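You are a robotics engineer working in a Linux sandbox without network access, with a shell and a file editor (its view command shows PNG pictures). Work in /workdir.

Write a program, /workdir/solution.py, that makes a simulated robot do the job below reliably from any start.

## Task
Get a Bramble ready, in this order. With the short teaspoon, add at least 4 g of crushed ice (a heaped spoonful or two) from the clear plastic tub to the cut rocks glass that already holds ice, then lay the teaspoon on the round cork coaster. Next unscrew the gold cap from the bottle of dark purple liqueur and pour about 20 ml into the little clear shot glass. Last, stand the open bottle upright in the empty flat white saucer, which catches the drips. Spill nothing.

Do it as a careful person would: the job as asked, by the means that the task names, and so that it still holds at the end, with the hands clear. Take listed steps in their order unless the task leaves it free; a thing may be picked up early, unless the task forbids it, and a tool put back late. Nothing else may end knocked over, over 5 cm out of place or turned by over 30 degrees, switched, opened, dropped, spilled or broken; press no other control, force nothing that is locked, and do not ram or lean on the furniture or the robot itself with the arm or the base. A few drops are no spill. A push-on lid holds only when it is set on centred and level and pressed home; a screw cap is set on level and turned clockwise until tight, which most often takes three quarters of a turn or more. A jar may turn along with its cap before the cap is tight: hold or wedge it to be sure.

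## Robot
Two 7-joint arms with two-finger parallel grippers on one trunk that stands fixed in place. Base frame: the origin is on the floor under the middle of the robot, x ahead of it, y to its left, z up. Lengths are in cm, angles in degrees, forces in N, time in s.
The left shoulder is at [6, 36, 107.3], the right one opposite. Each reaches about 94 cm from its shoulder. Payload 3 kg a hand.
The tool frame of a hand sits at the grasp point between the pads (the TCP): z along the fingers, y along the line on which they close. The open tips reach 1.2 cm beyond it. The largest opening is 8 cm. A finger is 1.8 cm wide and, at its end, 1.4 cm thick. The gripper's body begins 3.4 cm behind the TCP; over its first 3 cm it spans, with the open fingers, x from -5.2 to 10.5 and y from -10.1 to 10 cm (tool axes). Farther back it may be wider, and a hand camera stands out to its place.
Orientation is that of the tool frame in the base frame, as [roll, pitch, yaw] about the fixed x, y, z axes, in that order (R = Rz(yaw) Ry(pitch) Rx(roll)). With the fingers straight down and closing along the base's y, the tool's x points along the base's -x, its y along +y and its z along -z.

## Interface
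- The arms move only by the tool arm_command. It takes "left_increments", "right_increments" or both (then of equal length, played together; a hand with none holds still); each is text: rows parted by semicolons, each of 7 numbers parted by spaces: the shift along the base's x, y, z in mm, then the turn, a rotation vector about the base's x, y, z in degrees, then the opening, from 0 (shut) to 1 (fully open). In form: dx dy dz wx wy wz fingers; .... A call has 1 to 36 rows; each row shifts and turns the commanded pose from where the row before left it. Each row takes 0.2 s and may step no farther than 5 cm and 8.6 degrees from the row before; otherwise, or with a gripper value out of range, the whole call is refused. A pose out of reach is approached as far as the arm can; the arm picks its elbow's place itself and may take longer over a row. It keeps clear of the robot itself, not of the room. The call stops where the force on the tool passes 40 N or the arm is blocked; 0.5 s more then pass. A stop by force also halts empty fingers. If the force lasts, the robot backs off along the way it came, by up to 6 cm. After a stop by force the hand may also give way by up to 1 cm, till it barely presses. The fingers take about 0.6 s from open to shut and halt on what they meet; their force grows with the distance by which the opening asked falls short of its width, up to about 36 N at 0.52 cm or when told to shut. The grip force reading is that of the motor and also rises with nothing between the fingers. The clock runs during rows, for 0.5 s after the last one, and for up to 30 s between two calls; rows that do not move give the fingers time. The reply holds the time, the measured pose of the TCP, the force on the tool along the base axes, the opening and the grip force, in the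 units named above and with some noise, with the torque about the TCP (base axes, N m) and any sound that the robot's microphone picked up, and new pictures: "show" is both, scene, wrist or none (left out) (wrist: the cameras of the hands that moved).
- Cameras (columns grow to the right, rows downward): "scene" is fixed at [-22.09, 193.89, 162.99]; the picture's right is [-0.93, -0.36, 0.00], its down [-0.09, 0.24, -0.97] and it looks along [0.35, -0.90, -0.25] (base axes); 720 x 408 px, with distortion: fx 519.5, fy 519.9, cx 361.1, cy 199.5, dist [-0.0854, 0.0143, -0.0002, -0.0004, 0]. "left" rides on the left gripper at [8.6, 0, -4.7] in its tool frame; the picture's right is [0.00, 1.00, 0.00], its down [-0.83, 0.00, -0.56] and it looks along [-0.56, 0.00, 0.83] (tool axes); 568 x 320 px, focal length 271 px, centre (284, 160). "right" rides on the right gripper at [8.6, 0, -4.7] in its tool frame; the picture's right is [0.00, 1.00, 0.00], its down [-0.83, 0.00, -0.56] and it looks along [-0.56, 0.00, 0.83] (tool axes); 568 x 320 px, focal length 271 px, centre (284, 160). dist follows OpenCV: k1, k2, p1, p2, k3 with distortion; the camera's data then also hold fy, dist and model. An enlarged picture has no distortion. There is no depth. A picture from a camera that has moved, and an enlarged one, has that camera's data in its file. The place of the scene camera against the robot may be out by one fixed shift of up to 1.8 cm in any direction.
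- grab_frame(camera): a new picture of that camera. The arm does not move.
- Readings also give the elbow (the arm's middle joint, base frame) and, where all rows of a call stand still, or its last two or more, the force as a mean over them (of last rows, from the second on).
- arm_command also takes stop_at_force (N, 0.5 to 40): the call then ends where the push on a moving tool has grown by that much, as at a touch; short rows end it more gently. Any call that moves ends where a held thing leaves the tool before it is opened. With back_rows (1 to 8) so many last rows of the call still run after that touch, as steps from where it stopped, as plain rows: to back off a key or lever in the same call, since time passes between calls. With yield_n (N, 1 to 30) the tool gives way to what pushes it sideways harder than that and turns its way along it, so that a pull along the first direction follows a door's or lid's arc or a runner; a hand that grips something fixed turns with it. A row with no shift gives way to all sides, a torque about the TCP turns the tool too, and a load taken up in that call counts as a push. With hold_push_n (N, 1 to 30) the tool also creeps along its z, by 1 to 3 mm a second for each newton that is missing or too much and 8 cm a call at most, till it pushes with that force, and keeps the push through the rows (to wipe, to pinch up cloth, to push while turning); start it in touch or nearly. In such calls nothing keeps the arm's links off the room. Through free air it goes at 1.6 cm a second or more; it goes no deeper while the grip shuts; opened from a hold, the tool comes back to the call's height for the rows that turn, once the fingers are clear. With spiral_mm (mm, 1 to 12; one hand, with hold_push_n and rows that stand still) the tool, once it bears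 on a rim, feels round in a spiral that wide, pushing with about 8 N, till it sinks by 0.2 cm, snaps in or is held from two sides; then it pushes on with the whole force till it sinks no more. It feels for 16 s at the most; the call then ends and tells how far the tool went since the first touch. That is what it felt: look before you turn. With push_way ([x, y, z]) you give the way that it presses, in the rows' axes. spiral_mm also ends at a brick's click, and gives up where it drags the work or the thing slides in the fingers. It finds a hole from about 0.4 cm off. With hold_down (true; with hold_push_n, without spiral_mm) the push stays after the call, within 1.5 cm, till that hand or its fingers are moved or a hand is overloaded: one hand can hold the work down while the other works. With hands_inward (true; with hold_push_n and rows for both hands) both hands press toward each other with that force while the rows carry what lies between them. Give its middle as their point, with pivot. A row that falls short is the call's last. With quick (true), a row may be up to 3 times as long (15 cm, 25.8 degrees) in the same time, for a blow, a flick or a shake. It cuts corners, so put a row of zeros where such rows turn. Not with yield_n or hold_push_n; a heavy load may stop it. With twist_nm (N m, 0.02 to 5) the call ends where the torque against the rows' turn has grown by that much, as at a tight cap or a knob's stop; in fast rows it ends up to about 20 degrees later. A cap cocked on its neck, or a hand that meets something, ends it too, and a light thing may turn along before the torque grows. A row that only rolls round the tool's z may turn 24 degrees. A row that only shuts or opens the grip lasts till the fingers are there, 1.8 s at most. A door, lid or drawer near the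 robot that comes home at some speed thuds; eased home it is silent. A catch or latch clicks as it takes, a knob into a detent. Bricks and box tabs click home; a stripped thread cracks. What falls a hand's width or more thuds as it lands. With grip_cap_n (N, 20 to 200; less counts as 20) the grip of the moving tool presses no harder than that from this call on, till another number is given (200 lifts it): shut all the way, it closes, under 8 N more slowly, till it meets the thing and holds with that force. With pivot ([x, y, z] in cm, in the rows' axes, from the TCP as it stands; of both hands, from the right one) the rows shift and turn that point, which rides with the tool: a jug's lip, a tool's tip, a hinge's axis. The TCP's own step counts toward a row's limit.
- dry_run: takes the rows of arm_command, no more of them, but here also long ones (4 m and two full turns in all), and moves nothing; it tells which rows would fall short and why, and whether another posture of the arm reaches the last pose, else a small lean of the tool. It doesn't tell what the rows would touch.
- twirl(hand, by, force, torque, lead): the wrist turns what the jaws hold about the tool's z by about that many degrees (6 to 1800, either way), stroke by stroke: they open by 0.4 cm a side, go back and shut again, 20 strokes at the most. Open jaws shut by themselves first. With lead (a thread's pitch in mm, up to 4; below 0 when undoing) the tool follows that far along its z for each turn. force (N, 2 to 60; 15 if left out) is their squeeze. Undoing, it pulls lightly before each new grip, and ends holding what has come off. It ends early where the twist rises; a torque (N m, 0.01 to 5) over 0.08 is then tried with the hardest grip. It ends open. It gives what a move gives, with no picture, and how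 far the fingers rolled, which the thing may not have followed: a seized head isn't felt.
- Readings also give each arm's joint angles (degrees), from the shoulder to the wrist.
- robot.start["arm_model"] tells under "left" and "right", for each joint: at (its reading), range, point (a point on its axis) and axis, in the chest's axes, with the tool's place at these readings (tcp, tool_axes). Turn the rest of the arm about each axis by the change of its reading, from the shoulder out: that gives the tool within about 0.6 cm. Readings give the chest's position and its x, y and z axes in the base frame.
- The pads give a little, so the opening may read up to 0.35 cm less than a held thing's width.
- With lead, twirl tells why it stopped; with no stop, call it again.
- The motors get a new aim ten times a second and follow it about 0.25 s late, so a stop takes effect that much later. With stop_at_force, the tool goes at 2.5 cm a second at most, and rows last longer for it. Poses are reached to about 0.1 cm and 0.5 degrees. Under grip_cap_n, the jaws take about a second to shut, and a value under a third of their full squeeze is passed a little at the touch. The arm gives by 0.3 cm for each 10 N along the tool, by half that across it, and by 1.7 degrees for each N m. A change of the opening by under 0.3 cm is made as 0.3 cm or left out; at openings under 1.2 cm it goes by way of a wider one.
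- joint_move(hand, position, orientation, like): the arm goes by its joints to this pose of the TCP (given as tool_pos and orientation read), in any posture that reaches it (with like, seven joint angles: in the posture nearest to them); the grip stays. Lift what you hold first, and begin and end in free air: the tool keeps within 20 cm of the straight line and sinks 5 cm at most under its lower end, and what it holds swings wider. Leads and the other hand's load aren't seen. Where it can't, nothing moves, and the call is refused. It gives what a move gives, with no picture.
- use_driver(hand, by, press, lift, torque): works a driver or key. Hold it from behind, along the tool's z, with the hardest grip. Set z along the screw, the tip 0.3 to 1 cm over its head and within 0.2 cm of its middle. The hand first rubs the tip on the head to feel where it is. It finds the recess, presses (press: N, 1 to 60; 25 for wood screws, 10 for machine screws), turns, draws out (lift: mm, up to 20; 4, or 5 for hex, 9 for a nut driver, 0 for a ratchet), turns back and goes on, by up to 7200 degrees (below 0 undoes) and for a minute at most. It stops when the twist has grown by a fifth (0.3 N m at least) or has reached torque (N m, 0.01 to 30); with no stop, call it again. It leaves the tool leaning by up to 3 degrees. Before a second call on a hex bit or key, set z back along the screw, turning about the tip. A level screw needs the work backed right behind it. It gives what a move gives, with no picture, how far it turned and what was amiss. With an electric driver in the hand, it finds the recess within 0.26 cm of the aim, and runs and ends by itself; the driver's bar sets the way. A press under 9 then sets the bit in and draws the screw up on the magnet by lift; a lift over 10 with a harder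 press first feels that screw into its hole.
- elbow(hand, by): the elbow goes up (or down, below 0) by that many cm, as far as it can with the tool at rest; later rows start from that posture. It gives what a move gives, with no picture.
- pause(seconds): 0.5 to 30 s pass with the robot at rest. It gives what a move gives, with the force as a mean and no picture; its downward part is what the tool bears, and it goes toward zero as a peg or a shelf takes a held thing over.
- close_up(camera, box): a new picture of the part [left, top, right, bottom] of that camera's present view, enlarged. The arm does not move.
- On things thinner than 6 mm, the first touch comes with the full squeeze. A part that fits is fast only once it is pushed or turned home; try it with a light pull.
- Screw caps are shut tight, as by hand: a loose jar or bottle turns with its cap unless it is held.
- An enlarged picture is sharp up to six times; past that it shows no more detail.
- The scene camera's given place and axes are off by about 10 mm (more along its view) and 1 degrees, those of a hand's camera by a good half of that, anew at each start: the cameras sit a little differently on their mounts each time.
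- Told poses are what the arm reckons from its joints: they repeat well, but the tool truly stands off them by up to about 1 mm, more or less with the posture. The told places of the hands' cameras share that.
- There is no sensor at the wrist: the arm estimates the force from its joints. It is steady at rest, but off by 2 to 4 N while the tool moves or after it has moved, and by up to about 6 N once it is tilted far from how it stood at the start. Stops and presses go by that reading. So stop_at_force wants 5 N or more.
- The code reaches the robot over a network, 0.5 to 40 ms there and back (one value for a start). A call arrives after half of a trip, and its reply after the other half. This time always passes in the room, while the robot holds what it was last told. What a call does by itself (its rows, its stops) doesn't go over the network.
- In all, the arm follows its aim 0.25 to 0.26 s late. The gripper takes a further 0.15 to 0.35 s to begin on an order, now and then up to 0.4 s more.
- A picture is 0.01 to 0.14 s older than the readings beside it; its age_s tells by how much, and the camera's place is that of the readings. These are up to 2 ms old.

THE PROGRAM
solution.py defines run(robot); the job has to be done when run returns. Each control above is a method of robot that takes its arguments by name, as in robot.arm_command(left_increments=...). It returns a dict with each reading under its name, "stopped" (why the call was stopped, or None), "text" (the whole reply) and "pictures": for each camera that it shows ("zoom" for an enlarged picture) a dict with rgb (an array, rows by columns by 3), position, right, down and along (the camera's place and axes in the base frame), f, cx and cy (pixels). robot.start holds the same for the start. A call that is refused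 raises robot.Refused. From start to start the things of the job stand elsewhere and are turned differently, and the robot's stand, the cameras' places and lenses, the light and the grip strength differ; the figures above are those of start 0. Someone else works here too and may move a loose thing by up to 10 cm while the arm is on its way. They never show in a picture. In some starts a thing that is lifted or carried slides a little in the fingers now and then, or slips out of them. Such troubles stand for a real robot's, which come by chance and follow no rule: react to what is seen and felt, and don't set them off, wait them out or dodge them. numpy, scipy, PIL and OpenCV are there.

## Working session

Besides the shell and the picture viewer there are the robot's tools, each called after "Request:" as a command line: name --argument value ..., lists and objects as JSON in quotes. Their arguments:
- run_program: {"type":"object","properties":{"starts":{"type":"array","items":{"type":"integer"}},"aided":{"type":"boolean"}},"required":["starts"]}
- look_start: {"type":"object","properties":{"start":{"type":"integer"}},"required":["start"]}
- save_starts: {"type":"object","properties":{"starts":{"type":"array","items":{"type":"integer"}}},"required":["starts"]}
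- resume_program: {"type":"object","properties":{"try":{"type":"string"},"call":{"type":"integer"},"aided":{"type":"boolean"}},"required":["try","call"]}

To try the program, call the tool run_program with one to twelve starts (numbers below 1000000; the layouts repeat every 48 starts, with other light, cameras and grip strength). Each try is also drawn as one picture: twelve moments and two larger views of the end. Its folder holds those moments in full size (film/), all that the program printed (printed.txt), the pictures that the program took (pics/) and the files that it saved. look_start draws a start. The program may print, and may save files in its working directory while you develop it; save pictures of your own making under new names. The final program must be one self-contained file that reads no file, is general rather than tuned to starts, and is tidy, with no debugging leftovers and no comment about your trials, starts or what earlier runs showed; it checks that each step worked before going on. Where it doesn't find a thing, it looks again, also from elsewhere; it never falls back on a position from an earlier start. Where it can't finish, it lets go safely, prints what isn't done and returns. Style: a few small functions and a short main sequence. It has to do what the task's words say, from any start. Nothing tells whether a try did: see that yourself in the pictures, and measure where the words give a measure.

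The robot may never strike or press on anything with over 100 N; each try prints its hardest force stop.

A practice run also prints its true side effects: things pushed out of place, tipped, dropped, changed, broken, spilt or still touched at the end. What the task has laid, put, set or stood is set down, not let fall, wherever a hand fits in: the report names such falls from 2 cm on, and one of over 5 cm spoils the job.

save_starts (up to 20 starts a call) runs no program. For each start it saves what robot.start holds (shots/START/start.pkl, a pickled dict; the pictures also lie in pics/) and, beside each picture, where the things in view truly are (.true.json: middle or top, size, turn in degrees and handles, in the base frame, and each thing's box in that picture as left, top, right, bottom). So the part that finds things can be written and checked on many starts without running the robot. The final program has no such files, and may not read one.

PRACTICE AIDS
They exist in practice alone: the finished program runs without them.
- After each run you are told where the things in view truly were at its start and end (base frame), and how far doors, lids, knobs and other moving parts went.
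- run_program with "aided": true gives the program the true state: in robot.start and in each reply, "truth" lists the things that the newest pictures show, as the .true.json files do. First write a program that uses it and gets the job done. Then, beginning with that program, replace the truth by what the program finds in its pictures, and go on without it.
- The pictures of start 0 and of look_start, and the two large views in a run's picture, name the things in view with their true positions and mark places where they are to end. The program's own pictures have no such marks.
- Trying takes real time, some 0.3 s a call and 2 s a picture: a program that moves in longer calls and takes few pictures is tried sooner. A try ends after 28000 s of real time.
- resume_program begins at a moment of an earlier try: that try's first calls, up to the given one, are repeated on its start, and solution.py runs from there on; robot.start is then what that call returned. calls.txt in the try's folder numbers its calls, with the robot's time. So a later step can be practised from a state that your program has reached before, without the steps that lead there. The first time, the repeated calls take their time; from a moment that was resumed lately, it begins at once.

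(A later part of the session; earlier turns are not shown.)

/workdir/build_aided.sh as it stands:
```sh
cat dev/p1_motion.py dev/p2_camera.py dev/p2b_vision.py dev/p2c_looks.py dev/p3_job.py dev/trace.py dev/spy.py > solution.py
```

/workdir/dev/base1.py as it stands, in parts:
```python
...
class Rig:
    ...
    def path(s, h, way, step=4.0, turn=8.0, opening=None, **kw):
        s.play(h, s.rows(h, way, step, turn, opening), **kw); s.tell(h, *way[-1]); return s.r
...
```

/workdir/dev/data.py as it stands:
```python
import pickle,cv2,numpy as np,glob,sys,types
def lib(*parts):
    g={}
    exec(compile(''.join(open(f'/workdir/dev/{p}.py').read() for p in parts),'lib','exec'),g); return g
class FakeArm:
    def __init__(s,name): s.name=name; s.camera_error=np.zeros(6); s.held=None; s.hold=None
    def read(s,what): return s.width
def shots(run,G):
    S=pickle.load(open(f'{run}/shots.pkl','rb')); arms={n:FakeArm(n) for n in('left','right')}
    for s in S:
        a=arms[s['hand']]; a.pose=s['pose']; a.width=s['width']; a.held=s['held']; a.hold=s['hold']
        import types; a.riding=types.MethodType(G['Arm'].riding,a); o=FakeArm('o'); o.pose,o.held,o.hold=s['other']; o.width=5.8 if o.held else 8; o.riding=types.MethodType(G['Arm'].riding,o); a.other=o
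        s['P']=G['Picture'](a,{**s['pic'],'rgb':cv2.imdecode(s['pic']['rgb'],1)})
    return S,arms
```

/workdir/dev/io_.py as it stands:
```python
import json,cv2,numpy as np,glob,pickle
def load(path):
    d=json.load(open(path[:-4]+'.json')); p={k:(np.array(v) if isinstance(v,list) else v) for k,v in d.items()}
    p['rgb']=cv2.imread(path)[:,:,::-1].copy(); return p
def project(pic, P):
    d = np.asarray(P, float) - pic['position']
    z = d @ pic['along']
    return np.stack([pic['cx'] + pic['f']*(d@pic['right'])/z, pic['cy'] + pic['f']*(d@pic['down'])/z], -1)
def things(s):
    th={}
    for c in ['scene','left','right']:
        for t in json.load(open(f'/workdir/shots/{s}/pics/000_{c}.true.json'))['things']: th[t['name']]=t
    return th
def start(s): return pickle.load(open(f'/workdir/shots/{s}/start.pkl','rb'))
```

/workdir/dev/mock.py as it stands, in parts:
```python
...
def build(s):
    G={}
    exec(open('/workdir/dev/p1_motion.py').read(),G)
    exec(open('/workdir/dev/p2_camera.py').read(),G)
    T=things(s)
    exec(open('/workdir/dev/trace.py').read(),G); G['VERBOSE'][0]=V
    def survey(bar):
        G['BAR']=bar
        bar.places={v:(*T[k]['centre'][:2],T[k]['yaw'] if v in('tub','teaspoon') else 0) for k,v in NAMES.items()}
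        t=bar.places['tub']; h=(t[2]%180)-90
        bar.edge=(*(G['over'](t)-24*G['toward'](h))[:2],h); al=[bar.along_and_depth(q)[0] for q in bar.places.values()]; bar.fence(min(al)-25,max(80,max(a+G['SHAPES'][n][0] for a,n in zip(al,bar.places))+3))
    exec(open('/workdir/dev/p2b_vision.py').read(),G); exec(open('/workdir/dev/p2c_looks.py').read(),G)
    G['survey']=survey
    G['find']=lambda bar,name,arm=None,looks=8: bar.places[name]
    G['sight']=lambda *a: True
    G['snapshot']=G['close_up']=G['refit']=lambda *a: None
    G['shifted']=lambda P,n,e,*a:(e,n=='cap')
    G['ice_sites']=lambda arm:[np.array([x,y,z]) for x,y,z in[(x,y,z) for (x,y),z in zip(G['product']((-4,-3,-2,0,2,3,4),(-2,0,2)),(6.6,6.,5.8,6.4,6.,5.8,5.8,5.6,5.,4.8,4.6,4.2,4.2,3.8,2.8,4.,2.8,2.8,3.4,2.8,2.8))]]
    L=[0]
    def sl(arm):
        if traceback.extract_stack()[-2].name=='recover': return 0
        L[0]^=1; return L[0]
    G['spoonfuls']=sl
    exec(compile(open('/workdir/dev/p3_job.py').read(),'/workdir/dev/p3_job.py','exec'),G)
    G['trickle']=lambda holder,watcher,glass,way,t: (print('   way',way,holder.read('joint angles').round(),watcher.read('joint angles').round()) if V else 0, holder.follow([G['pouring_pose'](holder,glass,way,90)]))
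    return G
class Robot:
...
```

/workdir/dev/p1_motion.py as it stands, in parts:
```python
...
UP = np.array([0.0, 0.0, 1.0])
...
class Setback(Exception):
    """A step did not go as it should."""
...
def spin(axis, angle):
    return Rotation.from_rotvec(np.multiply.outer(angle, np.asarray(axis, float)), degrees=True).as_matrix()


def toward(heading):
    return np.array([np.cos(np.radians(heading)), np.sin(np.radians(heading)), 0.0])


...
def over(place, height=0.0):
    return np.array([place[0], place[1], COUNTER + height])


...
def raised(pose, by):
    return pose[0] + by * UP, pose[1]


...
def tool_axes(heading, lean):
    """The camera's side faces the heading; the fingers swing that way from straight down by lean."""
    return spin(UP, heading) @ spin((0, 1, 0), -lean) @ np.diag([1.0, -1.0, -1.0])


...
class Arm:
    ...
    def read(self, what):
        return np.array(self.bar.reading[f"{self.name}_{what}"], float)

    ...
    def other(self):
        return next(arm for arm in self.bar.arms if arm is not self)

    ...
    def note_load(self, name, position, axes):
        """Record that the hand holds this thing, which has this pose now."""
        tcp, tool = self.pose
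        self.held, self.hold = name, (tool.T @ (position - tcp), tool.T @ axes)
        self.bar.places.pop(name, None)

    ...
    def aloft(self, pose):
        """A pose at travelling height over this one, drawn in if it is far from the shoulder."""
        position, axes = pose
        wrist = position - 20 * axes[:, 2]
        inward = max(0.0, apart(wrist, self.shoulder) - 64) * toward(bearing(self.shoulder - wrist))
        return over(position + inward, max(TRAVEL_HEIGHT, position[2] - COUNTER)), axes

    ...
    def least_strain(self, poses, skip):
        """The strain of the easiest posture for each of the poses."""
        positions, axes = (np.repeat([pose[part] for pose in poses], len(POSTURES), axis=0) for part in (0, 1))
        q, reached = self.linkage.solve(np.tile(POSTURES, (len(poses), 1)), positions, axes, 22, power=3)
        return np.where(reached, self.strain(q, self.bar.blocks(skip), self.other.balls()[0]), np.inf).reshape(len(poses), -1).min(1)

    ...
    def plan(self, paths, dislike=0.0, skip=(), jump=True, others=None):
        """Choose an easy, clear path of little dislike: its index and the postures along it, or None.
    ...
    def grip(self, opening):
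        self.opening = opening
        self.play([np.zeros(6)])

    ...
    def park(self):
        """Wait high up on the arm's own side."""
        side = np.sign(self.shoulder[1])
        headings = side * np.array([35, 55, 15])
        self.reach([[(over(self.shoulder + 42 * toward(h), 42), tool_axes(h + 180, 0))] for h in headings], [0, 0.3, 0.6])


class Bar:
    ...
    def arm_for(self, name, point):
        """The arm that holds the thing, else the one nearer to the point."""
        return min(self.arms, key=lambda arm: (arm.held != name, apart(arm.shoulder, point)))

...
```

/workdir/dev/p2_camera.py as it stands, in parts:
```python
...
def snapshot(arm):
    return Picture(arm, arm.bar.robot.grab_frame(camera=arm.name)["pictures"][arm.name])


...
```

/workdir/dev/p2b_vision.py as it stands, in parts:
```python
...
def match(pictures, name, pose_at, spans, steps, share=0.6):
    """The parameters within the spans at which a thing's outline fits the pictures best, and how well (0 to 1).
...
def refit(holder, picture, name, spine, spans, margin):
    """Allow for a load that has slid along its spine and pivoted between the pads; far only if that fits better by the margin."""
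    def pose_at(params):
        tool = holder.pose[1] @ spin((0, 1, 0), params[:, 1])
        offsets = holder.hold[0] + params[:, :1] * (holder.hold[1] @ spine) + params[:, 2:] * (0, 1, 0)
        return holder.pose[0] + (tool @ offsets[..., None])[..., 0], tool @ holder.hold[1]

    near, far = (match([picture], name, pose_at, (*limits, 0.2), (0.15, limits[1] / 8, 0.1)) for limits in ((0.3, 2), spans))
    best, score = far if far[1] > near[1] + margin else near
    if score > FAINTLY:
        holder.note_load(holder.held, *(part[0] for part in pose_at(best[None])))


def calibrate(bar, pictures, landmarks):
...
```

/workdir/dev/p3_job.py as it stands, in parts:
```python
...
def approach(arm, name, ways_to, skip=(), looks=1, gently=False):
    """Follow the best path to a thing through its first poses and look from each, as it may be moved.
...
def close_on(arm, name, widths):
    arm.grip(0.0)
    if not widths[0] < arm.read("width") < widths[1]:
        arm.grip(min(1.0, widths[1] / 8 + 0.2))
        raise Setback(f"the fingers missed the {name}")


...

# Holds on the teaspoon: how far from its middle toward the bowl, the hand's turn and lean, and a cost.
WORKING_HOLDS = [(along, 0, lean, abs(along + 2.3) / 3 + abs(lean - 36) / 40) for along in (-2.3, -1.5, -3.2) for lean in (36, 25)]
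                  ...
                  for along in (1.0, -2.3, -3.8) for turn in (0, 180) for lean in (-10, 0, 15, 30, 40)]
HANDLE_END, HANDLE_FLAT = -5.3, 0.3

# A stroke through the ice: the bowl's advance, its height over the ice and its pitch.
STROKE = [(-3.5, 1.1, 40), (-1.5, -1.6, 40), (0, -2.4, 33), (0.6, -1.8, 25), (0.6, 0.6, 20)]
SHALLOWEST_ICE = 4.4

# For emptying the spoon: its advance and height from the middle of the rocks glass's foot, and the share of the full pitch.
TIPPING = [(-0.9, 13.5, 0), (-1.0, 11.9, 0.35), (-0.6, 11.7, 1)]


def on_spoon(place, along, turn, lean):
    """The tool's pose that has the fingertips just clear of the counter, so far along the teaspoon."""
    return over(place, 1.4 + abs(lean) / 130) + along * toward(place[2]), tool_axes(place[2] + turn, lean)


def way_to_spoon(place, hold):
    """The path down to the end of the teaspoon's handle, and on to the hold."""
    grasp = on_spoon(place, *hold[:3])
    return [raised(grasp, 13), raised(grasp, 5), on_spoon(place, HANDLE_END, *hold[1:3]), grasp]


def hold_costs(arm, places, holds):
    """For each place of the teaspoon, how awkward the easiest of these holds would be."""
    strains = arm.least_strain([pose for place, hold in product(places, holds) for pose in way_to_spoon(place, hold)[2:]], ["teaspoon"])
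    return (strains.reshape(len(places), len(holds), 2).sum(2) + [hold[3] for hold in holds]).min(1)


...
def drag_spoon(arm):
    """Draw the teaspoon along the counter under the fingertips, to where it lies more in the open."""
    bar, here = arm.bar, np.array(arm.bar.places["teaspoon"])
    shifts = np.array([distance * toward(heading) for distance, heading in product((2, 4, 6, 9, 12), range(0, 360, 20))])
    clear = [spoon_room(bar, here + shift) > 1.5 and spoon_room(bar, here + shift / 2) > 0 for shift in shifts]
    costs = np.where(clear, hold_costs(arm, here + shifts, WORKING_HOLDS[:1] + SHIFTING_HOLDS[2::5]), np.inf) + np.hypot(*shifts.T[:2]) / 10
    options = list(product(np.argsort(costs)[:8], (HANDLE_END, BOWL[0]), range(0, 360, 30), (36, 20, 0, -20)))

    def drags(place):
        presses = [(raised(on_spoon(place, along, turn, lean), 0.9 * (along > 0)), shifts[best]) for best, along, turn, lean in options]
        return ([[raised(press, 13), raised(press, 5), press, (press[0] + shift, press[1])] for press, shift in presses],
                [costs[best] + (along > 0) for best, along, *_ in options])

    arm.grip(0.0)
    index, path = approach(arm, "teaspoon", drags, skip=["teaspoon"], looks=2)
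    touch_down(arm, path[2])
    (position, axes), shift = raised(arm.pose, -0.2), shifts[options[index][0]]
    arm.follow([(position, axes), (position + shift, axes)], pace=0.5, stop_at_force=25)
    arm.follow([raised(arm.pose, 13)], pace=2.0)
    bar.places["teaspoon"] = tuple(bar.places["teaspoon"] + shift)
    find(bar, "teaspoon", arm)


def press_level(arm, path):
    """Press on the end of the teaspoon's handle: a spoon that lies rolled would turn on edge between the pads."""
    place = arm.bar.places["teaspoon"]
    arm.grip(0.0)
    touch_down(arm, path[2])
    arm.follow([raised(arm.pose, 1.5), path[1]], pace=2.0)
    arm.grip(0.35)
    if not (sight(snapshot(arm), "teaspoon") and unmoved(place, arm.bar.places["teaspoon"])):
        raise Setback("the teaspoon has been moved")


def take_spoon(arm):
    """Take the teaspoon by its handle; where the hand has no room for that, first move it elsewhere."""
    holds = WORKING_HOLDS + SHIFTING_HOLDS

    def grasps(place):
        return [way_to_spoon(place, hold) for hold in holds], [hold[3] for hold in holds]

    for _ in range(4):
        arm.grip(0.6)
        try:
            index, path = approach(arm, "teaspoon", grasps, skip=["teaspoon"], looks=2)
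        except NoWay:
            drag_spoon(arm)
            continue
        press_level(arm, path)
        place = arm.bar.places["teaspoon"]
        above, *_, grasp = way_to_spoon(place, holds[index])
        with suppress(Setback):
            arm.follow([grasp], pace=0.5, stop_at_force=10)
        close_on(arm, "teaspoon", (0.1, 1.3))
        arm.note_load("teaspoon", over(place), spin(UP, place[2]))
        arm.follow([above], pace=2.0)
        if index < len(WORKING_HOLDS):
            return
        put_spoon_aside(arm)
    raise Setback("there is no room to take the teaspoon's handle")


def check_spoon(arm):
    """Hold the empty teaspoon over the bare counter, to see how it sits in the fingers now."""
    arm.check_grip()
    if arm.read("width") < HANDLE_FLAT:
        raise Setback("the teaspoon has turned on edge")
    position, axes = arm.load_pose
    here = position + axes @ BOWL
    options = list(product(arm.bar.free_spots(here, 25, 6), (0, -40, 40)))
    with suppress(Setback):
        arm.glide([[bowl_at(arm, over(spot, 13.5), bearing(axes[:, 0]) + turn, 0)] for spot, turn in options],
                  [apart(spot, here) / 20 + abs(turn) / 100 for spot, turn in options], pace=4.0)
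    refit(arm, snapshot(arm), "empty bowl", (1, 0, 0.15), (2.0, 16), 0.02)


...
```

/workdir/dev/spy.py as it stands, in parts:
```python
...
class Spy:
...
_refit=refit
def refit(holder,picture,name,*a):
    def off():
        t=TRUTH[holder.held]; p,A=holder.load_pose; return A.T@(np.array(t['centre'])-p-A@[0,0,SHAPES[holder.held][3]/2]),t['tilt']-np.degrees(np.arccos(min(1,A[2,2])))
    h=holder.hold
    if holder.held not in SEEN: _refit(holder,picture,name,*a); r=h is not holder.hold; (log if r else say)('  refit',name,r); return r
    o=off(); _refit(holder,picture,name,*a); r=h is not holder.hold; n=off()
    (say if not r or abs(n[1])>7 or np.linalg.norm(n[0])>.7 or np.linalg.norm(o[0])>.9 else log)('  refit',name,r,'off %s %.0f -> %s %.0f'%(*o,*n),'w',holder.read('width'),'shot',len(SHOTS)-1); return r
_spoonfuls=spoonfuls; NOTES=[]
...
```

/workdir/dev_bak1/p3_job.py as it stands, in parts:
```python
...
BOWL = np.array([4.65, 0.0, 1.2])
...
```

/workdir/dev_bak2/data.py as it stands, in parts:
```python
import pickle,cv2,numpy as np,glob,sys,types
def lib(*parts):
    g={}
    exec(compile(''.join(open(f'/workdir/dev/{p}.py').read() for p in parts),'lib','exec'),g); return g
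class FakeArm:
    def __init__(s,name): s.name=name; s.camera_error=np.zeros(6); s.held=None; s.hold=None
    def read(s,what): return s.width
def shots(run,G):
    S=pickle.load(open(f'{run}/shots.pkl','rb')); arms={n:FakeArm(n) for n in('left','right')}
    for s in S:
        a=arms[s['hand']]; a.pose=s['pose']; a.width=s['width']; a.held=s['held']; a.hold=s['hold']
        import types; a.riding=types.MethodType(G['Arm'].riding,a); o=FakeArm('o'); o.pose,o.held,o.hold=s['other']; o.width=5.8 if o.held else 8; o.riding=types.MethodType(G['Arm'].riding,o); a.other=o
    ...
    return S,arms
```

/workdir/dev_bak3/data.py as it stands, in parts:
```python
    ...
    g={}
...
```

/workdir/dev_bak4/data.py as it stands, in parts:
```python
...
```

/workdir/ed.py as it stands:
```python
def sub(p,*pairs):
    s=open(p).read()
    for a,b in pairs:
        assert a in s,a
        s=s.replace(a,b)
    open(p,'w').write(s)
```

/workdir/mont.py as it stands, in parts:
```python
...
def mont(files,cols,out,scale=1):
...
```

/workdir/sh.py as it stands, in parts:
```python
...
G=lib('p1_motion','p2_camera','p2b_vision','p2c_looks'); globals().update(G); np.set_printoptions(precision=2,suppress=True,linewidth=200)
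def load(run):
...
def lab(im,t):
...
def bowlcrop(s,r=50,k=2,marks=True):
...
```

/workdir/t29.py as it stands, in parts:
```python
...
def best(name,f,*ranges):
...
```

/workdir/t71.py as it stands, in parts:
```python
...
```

Request:
run_program --starts '[11,10,26]' --aided true

```text
start 11: the program ran to its end; ended at 204 s after 163 calls; force stops 0; side effects: none; picture: runs/029_start11/film.png
truly, at the start (base frame, cm): teaspoon middle [53.0, 10.8, 90.7], turned 109.0 degrees; ice tub middle [72.0, 20.0, 94.3], turned 90.0 degrees; cut rocks glass middle [68.2, -4.4, 94.8], turned 164.0 degrees; spare coaster middle [59.9, 36.7, 90.3], turned 90.0 degrees; blackberry liqueur bottle middle [70.3, -19.1, 101.1], turned 57.0 degrees; shot glass middle [57.6, -12.5, 93.0], turned 145.0 degrees; lemon slice dish middle [64.1, -35.6, 90.9], turned -118.0 degrees; lid middle [70.3, -19.1, 111.6], turned 57.0 degrees
truly, at the end (base frame, cm): teaspoon middle [58.3, 9.1, 90.7], turned 111.0 degrees; ice tub middle [72.0, 20.0, 94.3], turned 90.0 degrees; cut rocks glass middle [68.2, -4.4, 94.8], turned 164.0 degrees; spare coaster middle [59.9, 36.7, 90.3], turned 90.0 degrees; blackberry liqueur bottle middle [70.3, -19.1, 101.1], turned 57.0 degrees; shot glass middle [57.6, -12.5, 93.0], turned 145.0 degrees; lemon slice dish middle [64.1, -35.6, 90.9], turned -118.0 degrees; lid middle [70.3, -19.1, 111.6], turned 57.0 degrees; bar mat middle [93.8, 13.0, 90.5], turned 90.0 degrees; ice scoop middle [97.3, 17.8, 93.3], turned -96.0 degrees; stemmed bell jigger middle [93.5, 32.3, 97.3], turned 90.0 degrees; spirit measure middle [84.5, -22.5, 95.4], turned 90.0 degrees
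4.65 0 (90, 270) z -0.25 6.2 6.4 d [3.8 1.2] [53.  10.8 90.7] 109/0 ] 108/4 -> [56.8 12.  90.7] 108/5
4.65 36 (-90, 270) z -0.48 5.1 2.5 d [3.8 1.1] [56.8 12.  90.7] 108/5 ] 108/8 -> [59.5 12.8 90.7] 104/18
4.65 20 arm has no clear way
4.65 -20 (90, 90) z -0.47 5.8 6.1 d [-3.9 -0.9] [59.5 12.8 90.7] 104/18 ] 104/0 -> [55.5 11.8 90.7] 104/0
4.65 36 (-30, 210) z -0.21 6.5 8.9 d [ 2.6 -3. ] [55.5 11.8 90.7] 104/0 ] 104/5 -> [58.   8.8 90.7] 104/0
-2.3 20 (-90, 90) z 0.06 6.3 6.1 d [-3.9 -1. ] [58.   8.8 90.7] 104/0 ] 104/1 -> [54.6  8.  90.7] 112/18
1 36 (-90, 270) z 0.22 7.2 6.4 d [3.8 1.1] [54.6  8.  90.7] 112/18  112/16 -> [58.3  9.1 90.7] 111/18

start 10: the program ran to its end; ended at 198 s after 154 calls; force stops 0; side effects: none; picture: runs/029_start10/film.png
truly, at the start (base frame, cm): teaspoon middle [59.3, 21.4, 90.7], turned -121.0 degrees; ice tub middle [77.0, 25.0, 94.3], turned 90.0 degrees; cut rocks glass middle [75.9, 6.5, 94.8], turned -127.0 degrees; spare coaster middle [61.7, 39.7, 90.3], turned -66.0 degrees; blackberry liqueur bottle middle [78.9, -35.7, 101.1], turned -19.0 degrees; shot glass middle [70.3, -11.4, 93.0], turned -82.0 degrees; lemon slice dish middle [60.3, -46.3, 90.9], turned 109.0 degrees; lid middle [78.9, -35.7, 111.6], turned -19.0 degrees
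truly, at the end (base frame, cm): teaspoon middle [61.2, 24.5, 90.7], turned -118.0 degrees; ice tub middle [77.0, 25.0, 94.3], turned 90.0 degrees; cut rocks glass middle [75.9, 6.5, 94.8], turned -127.0 degrees; spare coaster middle [61.7, 39.7, 90.3], turned -66.0 degrees; blackberry liqueur bottle middle [78.9, -35.7, 101.1], turned -19.0 degrees; shot glass middle [70.3, -11.4, 93.0], turned -82.0 degrees; lemon slice dish middle [60.3, -46.3, 90.9], turned 109.0 degrees; blackberry middle [88.1, 50.1, 92.4], turned -72.0 degrees; blackberry middle [90.5, 48.7, 92.4], turned -30.0 degrees; stemmed bell jigger middle [98.5, 37.3, 97.3], turned 90.0 degrees; bar mat middle [98.8, 18.0, 90.5], turned 90.0 degrees; blackberry middle [88.1, 52.9, 92.4], turned -141.0 degrees; blackberry middle [90.5, 51.5, 92.4], turned 150.0 degrees; berry bowl middle [90.5, 51.5, 92.4], turned 90.0 degrees; ice scoop middle [102.3, 22.9, 93.3], turned -96.0 degrees; blackberry middle [92.9, 50.1, 92.5], turned 39.0 degrees
4.65 0 (-90, 90) z -0.15 5.6 4.1 d [ 3.5 -1.9] [59.3 21.4 90.7] -121/0  -120/1 -> [62.6 19.6 90.7] -119/0
4.65 36 (60, 240) z -0.44 7.2 6.6 d [-2.   3.4] [62.6 19.6 90.7] -119/0  -119/0 -> [60.6 23.  90.7] -120/0
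4.65 20 (180, 90) z -0.00 3.2 4.2 d [ 3.5 -2. ] [60.6 23.  90.7] -120/0  -120/4 -> [63.8 21.2 90.7] -119/5
4.65 -20 (-60, 240) z -0.24 3.3 5.0 d [-2.2  3.4] [63.8 21.2 90.7] -119/5  -119/1 -> [61.5 24.5 90.7] -119/5
4.65 36 (150, 60) z -0.23 3.8 4.7 d [ 1.9 -3.5] [61.5 24.5 90.7] -119/5 -119/13 -> [63.3 21.  90.7] -118/18
-2.3 20 arm has no clear way
1 36 (120, 240) z 0.17 4.8 5.0 d [-2.   3.5] [63.3 21.  90.7] -118/18 -118/17 -> [61.2 24.5 90.7] -118/18

start 26: the program ran to its end; ended at 257 s after 210 calls; force stops 0; side effects: none; picture: runs/029_start26/film.png
truly, at the start (base frame, cm): teaspoon middle [57.1, 19.9, 90.7], turned 122.0 degrees; ice tub middle [72.0, 25.0, 94.3], turned 90.0 degrees; cut rocks glass middle [68.0, 7.9, 94.8], turned 7.0 degrees; spare coaster middle [57.0, 43.8, 90.3], turned -33.0 degrees; blackberry liqueur bottle middle [67.5, -12.5, 101.1], turned 168.0 degrees; shot glass middle [58.4, 3.0, 93.0], turned 11.0 degrees; lemon slice dish middle [61.1, -31.0, 90.9], turned -21.0 degrees; lid middle [67.5, -12.5, 111.6], turned 168.0 degrees
truly, at the end (base frame, cm): teaspoon middle [56.3, 23.5, 90.7], turned 126.0 degrees; ice tub middle [72.0, 25.0, 94.3], turned 90.0 degrees; cut rocks glass middle [68.0, 7.9, 94.8], turned 7.0 degrees; spare coaster middle [57.0, 43.8, 90.3], turned -33.0 degrees; blackberry liqueur bottle middle [67.5, -12.5, 101.1], turned 168.0 degrees; shot glass middle [58.4, 3.0, 93.0], turned 11.0 degrees; lemon slice dish middle [61.1, -31.0, 90.9], turned -21.0 degrees; lid middle [67.5, -12.5, 111.6], turned 168.0 degrees; blackberry middle [83.1, 50.1, 92.4], turned -72.0 degrees; blackberry middle [85.5, 48.7, 92.4], turned -30.0 degrees; stemmed bell jigger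 middle [93.5, 37.3, 97.3], turned 90.0 degrees; bar mat middle [93.8, 18.0, 90.5], turned 90.0 degrees; blackberry middle [83.1, 52.9, 92.4], turned -141.0 degrees; blackberry middle [85.5, 51.5, 92.4], turned 150.0 degrees; berry bowl middle [85.5, 51.5, 92.4], turned 90.0 degrees; blackberry middle [87.9, 50.1, 92.5], turned 39.0 degrees
4.65 0 (90, 270) z -0.24 6.3 8.6 d [3.3 2.3] [55.9 28.3 90.7] 122/13  122/14 -> [59.2 30.7 90.7] 123/13
4.65 36 (-90, 120) z -0.49 3.2 7.7 d [-1.6 -3.7] [59.2 30.7 90.7] 123/13  123/13 -> [57.8 27.2 90.7] 125/13
4.65 20 (30, 330) z -0.07 5.6 6.0 d [-0.3  4. ] [57.8 27.2 90.7] 125/13 ] 125/4 -> [57.5 31.1 90.7] 125/5
4.65 -20 (90, 150) z -0.37 5.6 5.9 d [ 0.2 -4. ] [57.5 31.1 90.7] 125/5 ] 126/1 -> [57.9 27.3 90.7] 127/0
4.65 36 (150, 330) z -0.17 6.2 7.1 d [-0.6  4. ] [57.9 27.3 90.7] 127/0 ] 127/4 -> [57.2 31.2 90.7] 127/0
-2.3 20 (-90, 150) z 0.21 4.8 7.2 d [ 0.5 -4. ] [57.2 31.2 90.7] 127/0 ] 127/1 -> [57.8 27.2 90.7] 126/13
1 36 (-90, 120) z 0.31 7.1 6.4 d [-1.5 -3.7] [57.8 27.2 90.7] 126/13  126/12 -> [56.3 23.5 90.7] 126/13
```

```bash
cd /workdir && python3 - <<'EOF'
from ed import sub
s=open('dev/p3_job.py').read()
a=s.index('# Holds on the teaspoon'); b=s.index('# A stroke through the ice')
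s=s[:a]+'''HANDLE_END, HANDLE_FLAT = -5.3, 0.3

# Holds on the teaspoon: how far from its middle toward the bowl the fingers press and then close, their turn and lean, and a cost.
WORKING_HOLDS = [(HANDLE_END, along, 0, lean, abs(along + 2.3) / 3 + abs(lean - 36) / 40)
                 for along in (-2.3, -1.5, -3.2) for lean in (36, 25)]
SHIFTING_HOLDS = [(press, along, turn, lean, 4 + 2 * (press == along) + abs(lean - 15) / 100)
                  for along in (1.0, -2.3, -3.8) for press in (HANDLE_END, along) for turn in (0, 180) for lean in (-10, 0, 15, 30, 40)]

'''+s[b:]
a=s.index('def on_spoon'); b=s.index('def hold_costs')
s=s[:a]+'''def way_to_spoon(place, hold):
    """The path for a hold: two poses above the teaspoon, the press on it, and the grasp."""
    press, along, turn, lean, _ = hold
    middle, axes = over(place, 1.4 + abs(lean) / 130), tool_axes(place[2] + turn, lean)
    grasp = middle + along * toward(place[2]), axes
    return [raised(grasp, 13), raised(grasp, 5), (middle + press * toward(place[2]) + (press - HANDLE_END) / 10 * UP, axes), grasp]


'''+s[b:]
a=s.index('    options = list(product(np.argsort(costs)[:8]'); b=s.index('    arm.grip(0.0)\n    index, path = approach(arm, "teaspoon", drags')
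s=s[:a]+'''    presses = [(along, along, turn, lean, along > 0) for along, turn, lean in product((HANDLE_END, BOWL[0]), range(0, 360, 30), (36, 20, 0, -20))]
    options = list(product(np.argsort(costs)[:8], presses))

    def drags(place):
        ways = [(way_to_spoon(place, hold), shifts[best]) for best, hold in options]
        return [[*way[:3], (way[2][0] + shift, way[2][1])] for way, shift in ways], [costs[best] + hold[-1] for best, hold in options]

'''+s[b:]
s=s.replace('hold[3] for hold in holds','hold[-1] for hold in holds')
s=s.replace('''"""Press on the end of the teaspoon's handle: a spoon''','''"""Press on the teaspoon's handle: a spoon''')
open('dev/p3_job.py','w').write(s)
EOF
export OMP_NUM_THREADS=1 OPENBLAS_NUM_THREADS=1; (python3 t71.py 0 1 o & python3 t71.py 1 1 o; wait); (timeout 450 python3 t71.py 0 1 & timeout 450 python3 t71.py 1 1; wait)
```

```text
Counter({'': 10, 'p': 5, 'd': 1}) [] cpu max 9 mean 3
Counter({'p': 10, '': 5}) [(12, None, 'pppp', "oon's handle")] cpu max 19 mean 5
```

```bash
cd /workdir && export OMP_NUM_THREADS=1 OPENBLAS_NUM_THREADS=1; python3 dev/mock.py -v 12 2>&1 | grep -A3 -E "take_spoon|put_aside|FAILED" | cut -c1-220 | head -24
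```

```text
  plan take_spoon left 25/66 end [58.9 32.7 91.7] q [-22.   9.  21. 137.  71.  32.  59.] ease [ 3.2  1.7 55.1 21.   3.2] cpu 0.2
  plan put_aside left 142/612 end [69.8 59.7 91.7] q [-25.  41.  -6.  84.  44.  75.  53.] ease [ 3.   1.7 68.  47.1  3.3] cpu 1.0
  plan take_spoon left 23/66 end [69.8 59.7 91.5] q [-13.  35. -13.  92.  26.  59.  65.] ease [ 3.7  4.  66.3 42.   2.9] cpu 0.5
  plan put_aside left 304/512 end [69.8 59.7 91.5] q [-13.  35. -13.  92.  26.  59.  65.] ease [ 3.   4.  66.3 42.   2.9] cpu 1.0
  plan take_spoon left 23/66 end [69.8 59.7 91.5] q [-13.  35. -13.  92.  26.  59.  65.] ease [ 3.7  4.  66.3 42.   2.9] cpu 0.4
  plan put_aside left 304/512 end [69.8 59.7 91.5] q [-13.  35. -13.  92.  26.  59.  65.] ease [ 3.   4.  66.3 42.   2.9] cpu 1.0
  plan take_spoon left 23/66 end [69.8 59.7 91.5] q [-13.  35. -13.  92.  26.  59.  65.] ease [ 3.7  4.  66.3 42.   2.9] cpu 0.5
  plan put_aside left 304/512 end [69.8 59.7 91.5] q [-13.  35. -13.  92.  26.  59.  65.] ease [ 3.   4.  66.3 42.   2.9] cpu 1.0
Setback: there is no room to take the teaspoon's handle.
  plan park left 0/3 end [ 40.4  60.1 132. ] q [-18. -22. -12. 104.  -5.  97.   5.] ease [38.3 42.6 57.7 69.8  4.4] cpu 0.0
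  plan park right 0/3 end [ 40.4 -60.1 132. ] q [-24. -22.  -8. 104.  -3.  97.   3.] ease [34.4 42.7 57.7 69.8  4.4] cpu 0.0
--
  plan take_spoon left 23/66 end [69.8 59.7 91.5] q [-13.  35. -13.  92.  26.  59.  65.] ease [ 3.7  4.  66.3 42.   2.9] cpu 0.5
  plan put_aside left 304/512 end [69.8 59.7 91.5] q [-13.  35. -13.  92.  26.  59.  65.] ease [ 3.   4.  66.3 42.   2.9] cpu 1.0
  plan take_spoon left 23/66 end [69.8 59.7 91.5] q [-13.  35. -13.  92.  26.  59.  65.] ease [ 3.7  4.  66.3 42.   2.9] cpu 0.5
  plan put_aside left 304/512 end [69.8 59.7 91.5] q [-13.  35. -13.  92.  26.  59.  65.] ease [ 3.   4.  66.3 42.   2.9] cpu 1.0
  plan take_spoon left 23/66 end [69.8 59.7 91.5] q [-13.  35. -13.  92.  26.  59.  65.] ease [ 3.7  4.  66.3 42.   2.9] cpu 0.4
  plan put_aside left 304/512 end [69.8 59.7 91.5] q [-13.  35. -13.  92.  26.  59.  65.] ease [ 3.   4.  66.3 42.   2.9] cpu 1.0
  plan take_spoon left 23/66 end [69.8 59.7 91.5] q [-13.  35. -13.  92.  26.  59.  65.] ease [ 3.7  4.  66.3 42.   2.9] cpu 0.4
  plan put_aside left 304/512 end [69.8 59.7 91.5] q [-13.  35. -13.  92.  26.  59.  65.] ease [ 3.   4.  66.3 42.   2.9] cpu 1.0
Setback: there is no room to take the teaspoon's handle.
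  plan park left 0/3 end [ 40.4  60.1 132. ] q [-18. -22. -12. 104.  -5.  97.   5.] ease [38.3 42.6 57.7 69.8  4.4] cpu 0.0
  plan park right 0/3 end [ 40.4 -60.1 132. ] q [-24. -22.  -8. 104.  -3.  97.   3.] ease [34.4 42.7 57.7 69.8  4.4] cpu 0.0
--
```

```bash
cd /workdir && export OMP_NUM_THREADS=1 OPENBLAS_NUM_THREADS=1; cat > t72.py <<'EOF'
import sys; sys.path.insert(0,'/workdir/dev')
import mock, numpy as np
k=12; G=mock.build(k); r=mock.Robot(k,G); bar=G['Bar'](r); G['survey'](bar); arm=bar.arm_for('teaspoon',bar.places['tub']); arm.other.park()
f=G['put_spoon_aside']
def w(a):
    f(a); p=bar.places['teaspoon']; print(np.array(p)); arm.grip(.6)
    for h in G['WORKING_HOLDS']: print(h,arm.least_strain(G['way_to_spoon'](p,h)+[arm.aloft(G['way_to_spoon'](p,h)[0])],['teaspoon']))
    G['VERBOSE'][0]=True; arm.plan([G['way_to_spoon'](p,h) for h in G['WORKING_HOLDS']],0,['teaspoon']); sys.exit()
G['put_spoon_aside']=w; G['take_spoon'](arm)
EOF
python3 t72.py
```

```text
[ 70.   58.7 103. ]
(-5.3, -2.3, 0, 36, 0.0) [0.  0.  inf 0.3 0. ]
(-5.3, -2.3, 0, 25, 0.275) [0.  0.  inf 0.3 0. ]
(-5.3, -1.5, 0, 36, 0.2666666666666666) [0.  0.  inf 0.1 0. ]
(-5.3, -1.5, 0, 25, 0.5416666666666666) [0.  0.  inf 0.1 0. ]
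(-5.3, -3.2, 0, 36, 0.3000000000000001) [0.  0.  inf 0.9 0. ]
(-5.3, -3.2, 0, 25, 0.5750000000000002) [0.  0.  inf 1.1 0. ]
  plan FAILED w left 6 [-24.8  16.1  -8.6  78.5  40.   99.4  71.4]
```

```bash
cd /workdir && python3 - <<'EOF'
from ed import sub
sub('dev/p3_job.py',('''        arm.grip(0.6)
        try:
            index, path = approach(arm, "teaspoon", grasps''','''        arm.grip(0.35)
        try:
            index, path = approach(arm, "teaspoon", grasps'''),
("4 + 2 * (press == along)","8 + 2 * (press == along)"))
EOF
export OMP_NUM_THREADS=1 OPENBLAS_NUM_THREADS=1; (python3 t71.py 0 1 o & python3 t71.py 1 1 o; wait); (timeout 480 python3 t71.py 0 2 & timeout 480 python3 t71.py 1 2; wait)
```

```text
Counter({'': 10, 'p': 5, 'd': 1}) [] cpu max 8 mean 3
Counter({'p': 11, '': 5}) [] cpu max 7 mean 4
Counter({'d': 26, 'dp': 4}) [] cpu max 11 mean 8
Counter({'d': 12, 'dp': 12, 'p': 1}) [(16, [58, 19, -183], 'd', 'no clear way')] cpu max 13 mean 9
```

```bash
cd /workdir && cat t69.py; cat > t73.py <<'EOF'
"""refit scores, and recovery from a larger slide"""
from sh import *
import glob,os
R=[]
for d in sorted(glob.glob('runs/02[35]_*'))[int(sys.argv[1])::2]:
    run=os.path.basename(d); S,arms=load(run)
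    for i,s in enumerate(S):
        if s['tag']!='check_spoon' or s['width']<.3: continue
        P=s['P']; p,A=s['pose']; spine=np.array([1,0,.15]); row=[]
        def fit(hold,limits,step):
            def pose_at(params):
                tool=A@spin((0,1,0),params[:,1]); off=hold[0]+params[:,:1]*(hold[1]@spine)+params[:,2:]*(0,1,0)
                return p+(tool@off[...,None])[...,0],tool@hold[1]
            b,sc=match([P],'empty bowl',pose_at,(*limits,.2),(.15,step,.1)); q,B=pose_at(b[None]); return q[0]+B[0]@BOWL,sc
        b0,s0=fit(s['hold'],(2,16),2); b1,s1=fit(s['hold'],(3,30),2)
        e=[]
        for sl,an in ((2.2,24),(2.2,-24),(-2.2,24),(-2.2,-24),(6,0)):
            T=spin((0,1,0),an); h=(T@(s['hold'][0]+sl*(s['hold'][1]@spine)),T@s['hold'][1]); b,sc=fit(h,(3,30),2); e+=[np.linalg.norm(b-b0),sc]
        R.append([s0,s1,np.linalg.norm(b1-b0),*e])
R=np.array(R); print(len(R)); print(np.percentile(R,[0,10,50,90,100],axis=0))
EOF
export OMP_NUM_THREADS=1 OPENBLAS_NUM_THREADS=1; (timeout 500 python3 t73.py 0 & timeout 500 python3 t73.py 1; wait)
```

```text
from sh import *
import types
R_=[]
for run in sorted(r.split('/')[-2] for r in glob.glob('runs/0*/shots.pkl')):
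    if run<'019': continue
    S,_=load(run)
    for i,s in enumerate(S):
        if s['tag']!='check_spoon' or 'teaspoon' not in s['seen']: continue
        t=s['truth']['teaspoon']
        if t['tilt']>12: continue
        P=s['P']; P.arm.camera_error=s['error']; out=[]
        H=types.SimpleNamespace(pose=s['pose'],hold=s['hold'],held='teaspoon',note_load=lambda n,p,A:out.append((p,A)))
        refit(H,P,'empty bowl',(1,0,.15),(2,16),.02)
        p,A=out[0] if out else (s['pose'][0]+s['pose'][1]@s['hold'][0],s['pose'][1]@s['hold'][1])
        e=A.T@(np.array(t['centre'])-p-A@[0,0,.7]); d=t['tilt']-np.degrees(np.arccos(min(1,A[2,2]))); R_.append((*e,d))
        if not out or np.abs(e).max()>.4 or abs(d)>4: print(run,i,bool(out),e,'%.0f'%d,t['tilt'])
print(len(R_),np.mean(R_,0),np.std(R_,0))
25
[[ 0.52  0.52  0.    0.    0.51  0.    0.52  0.    0.51  0.    0.52  3.88  0.21]
 [ 0.55  0.55  0.    0.    0.53  0.    0.55  0.    0.53  0.    0.55  4.06  0.23]
 [ 0.6   0.6   0.    0.    0.6   0.    0.6   0.    0.6   0.    0.6   5.61  0.27]
 [ 0.65  0.65  0.    0.11  0.65  0.    0.65  0.    0.65  0.    0.65  8.34  0.32]
 [ 0.68  0.68  0.    0.32  0.68  0.    0.68  0.28  0.68  0.    0.68 10.04  0.39]]
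30
[[0.38 0.39 0.   0.   0.38 0.   0.39 0.   0.38 0.   0.39 3.59 0.22]
 [0.47 0.47 0.   0.   0.47 0.   0.47 0.   0.49 0.   0.47 4.   0.23]
 [0.61 0.61 0.   0.   0.6  0.   0.6  0.   0.61 0.   0.61 5.35 0.28]
 [0.7  0.7  0.   0.04 0.7  0.06 0.7  0.   0.7  0.   0.7  7.33 0.33]
 [0.81 0.81 3.36 5.47 0.81 3.36 0.81 4.1  0.81 3.36 0.81 8.79 0.43]]
```

```bash
cd /workdir && python3 - <<'EOF'
from ed import sub
sub('dev/p2b_vision.py',
('''    """Allow for a load that has slid along its spine and pivoted between the pads; far only if that fits better by the margin."""''',
'''    """Allow for a load that has slid along its spine and pivoted between the pads; returns how well it fits.

    A large slide has to fit better than a small one by the margin.
    """'''),
("(0.15, limits[1] / 8, 0.1))","(0.15, min(2, limits[1] / 8), 0.1))"),
('''        holder.note_load(holder.held, *(part[0] for part in pose_at(best[None])))
''','''        holder.note_load(holder.held, *(part[0] for part in pose_at(best[None])))
    return score
'''))
sub('dev/p3_job.py',('''    refit(arm, snapshot(arm), "empty bowl", (1, 0, 0.15), (2.0, 16), 0.02)
''','''    if refit(arm, snapshot(arm), "empty bowl", (1, 0, 0.15), (3.0, 30), 0.02) < 0.33:
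        raise Setback("the teaspoon does not sit well in the fingers")
'''))
sub('dev/spy.py',("""    if holder.held not in SEEN: _refit(holder,picture,name,*a); r=h is not holder.hold; (log if r else say)('  refit',name,r); return r
    o=off(); _refit(holder,picture,name,*a);""","""    if holder.held not in SEEN: sc=_refit(holder,picture,name,*a); r=h is not holder.hold; (log if r else say)('  refit',name,r,'%.2f'%sc); return sc
    o=off(); sc=_refit(holder,picture,name,*a);"""),("""'w',holder.read('width'),'shot',len(SHOTS)-1); return r""","""'w',holder.read('width'),'shot',len(SHOTS)-1,'%.2f'%sc); return sc"""))
sub('dev/mock.py',("G['snapshot']=G['close_up']=G['refit']=lambda *a: None","G['snapshot']=G['close_up']=lambda *a: None; G['refit']=lambda *a: 1"))
EOF
cat > t74.py <<'EOF'
from sh import *
import types,os
ims=[]
for d in sorted(glob.glob('runs/02[35]_*')):
    run=os.path.basename(d); S,_=load(run)
    for i,s in enumerate(S):
        if s['tag']!='check_spoon': continue
        P=s['P']; P.arm.camera_error=s['error']; out=[]
        H=types.SimpleNamespace(pose=s['pose'],hold=s['hold'],held='teaspoon',note_load=lambda n,p,A:out.append((p,A)))
        sc=refit(H,P,'empty bowl',(1,0,.15),(3,30),.02)
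        if sc<.52: ims.append(lab(bowlcrop(s,60),f'{run[2:]}:{i} {sc:.2f} w{s["width"]}'))
mont(ims,5,'v/a.png'); print(len(ims))
EOF
python3 t74.py
```

```text
7
```

View /workdir/v/a.png

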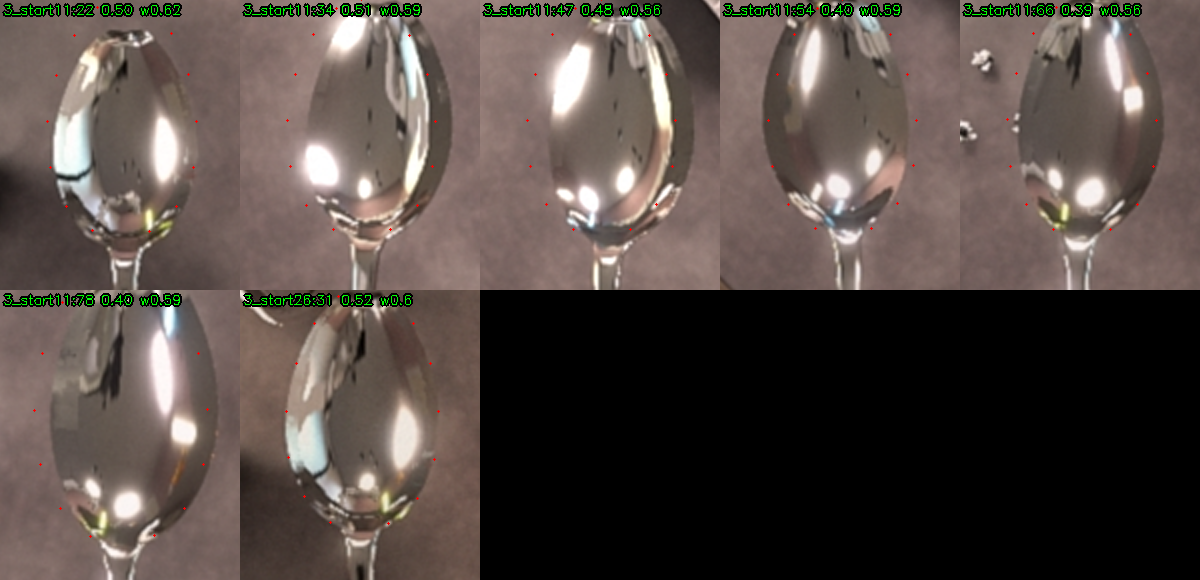

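```bash
cd /workdir && bash build_aided.sh && python3 dev/mock.py 26 12
```

```text
26 ok 257 cpu 15 []
12 ok 263 cpu 22 []
```

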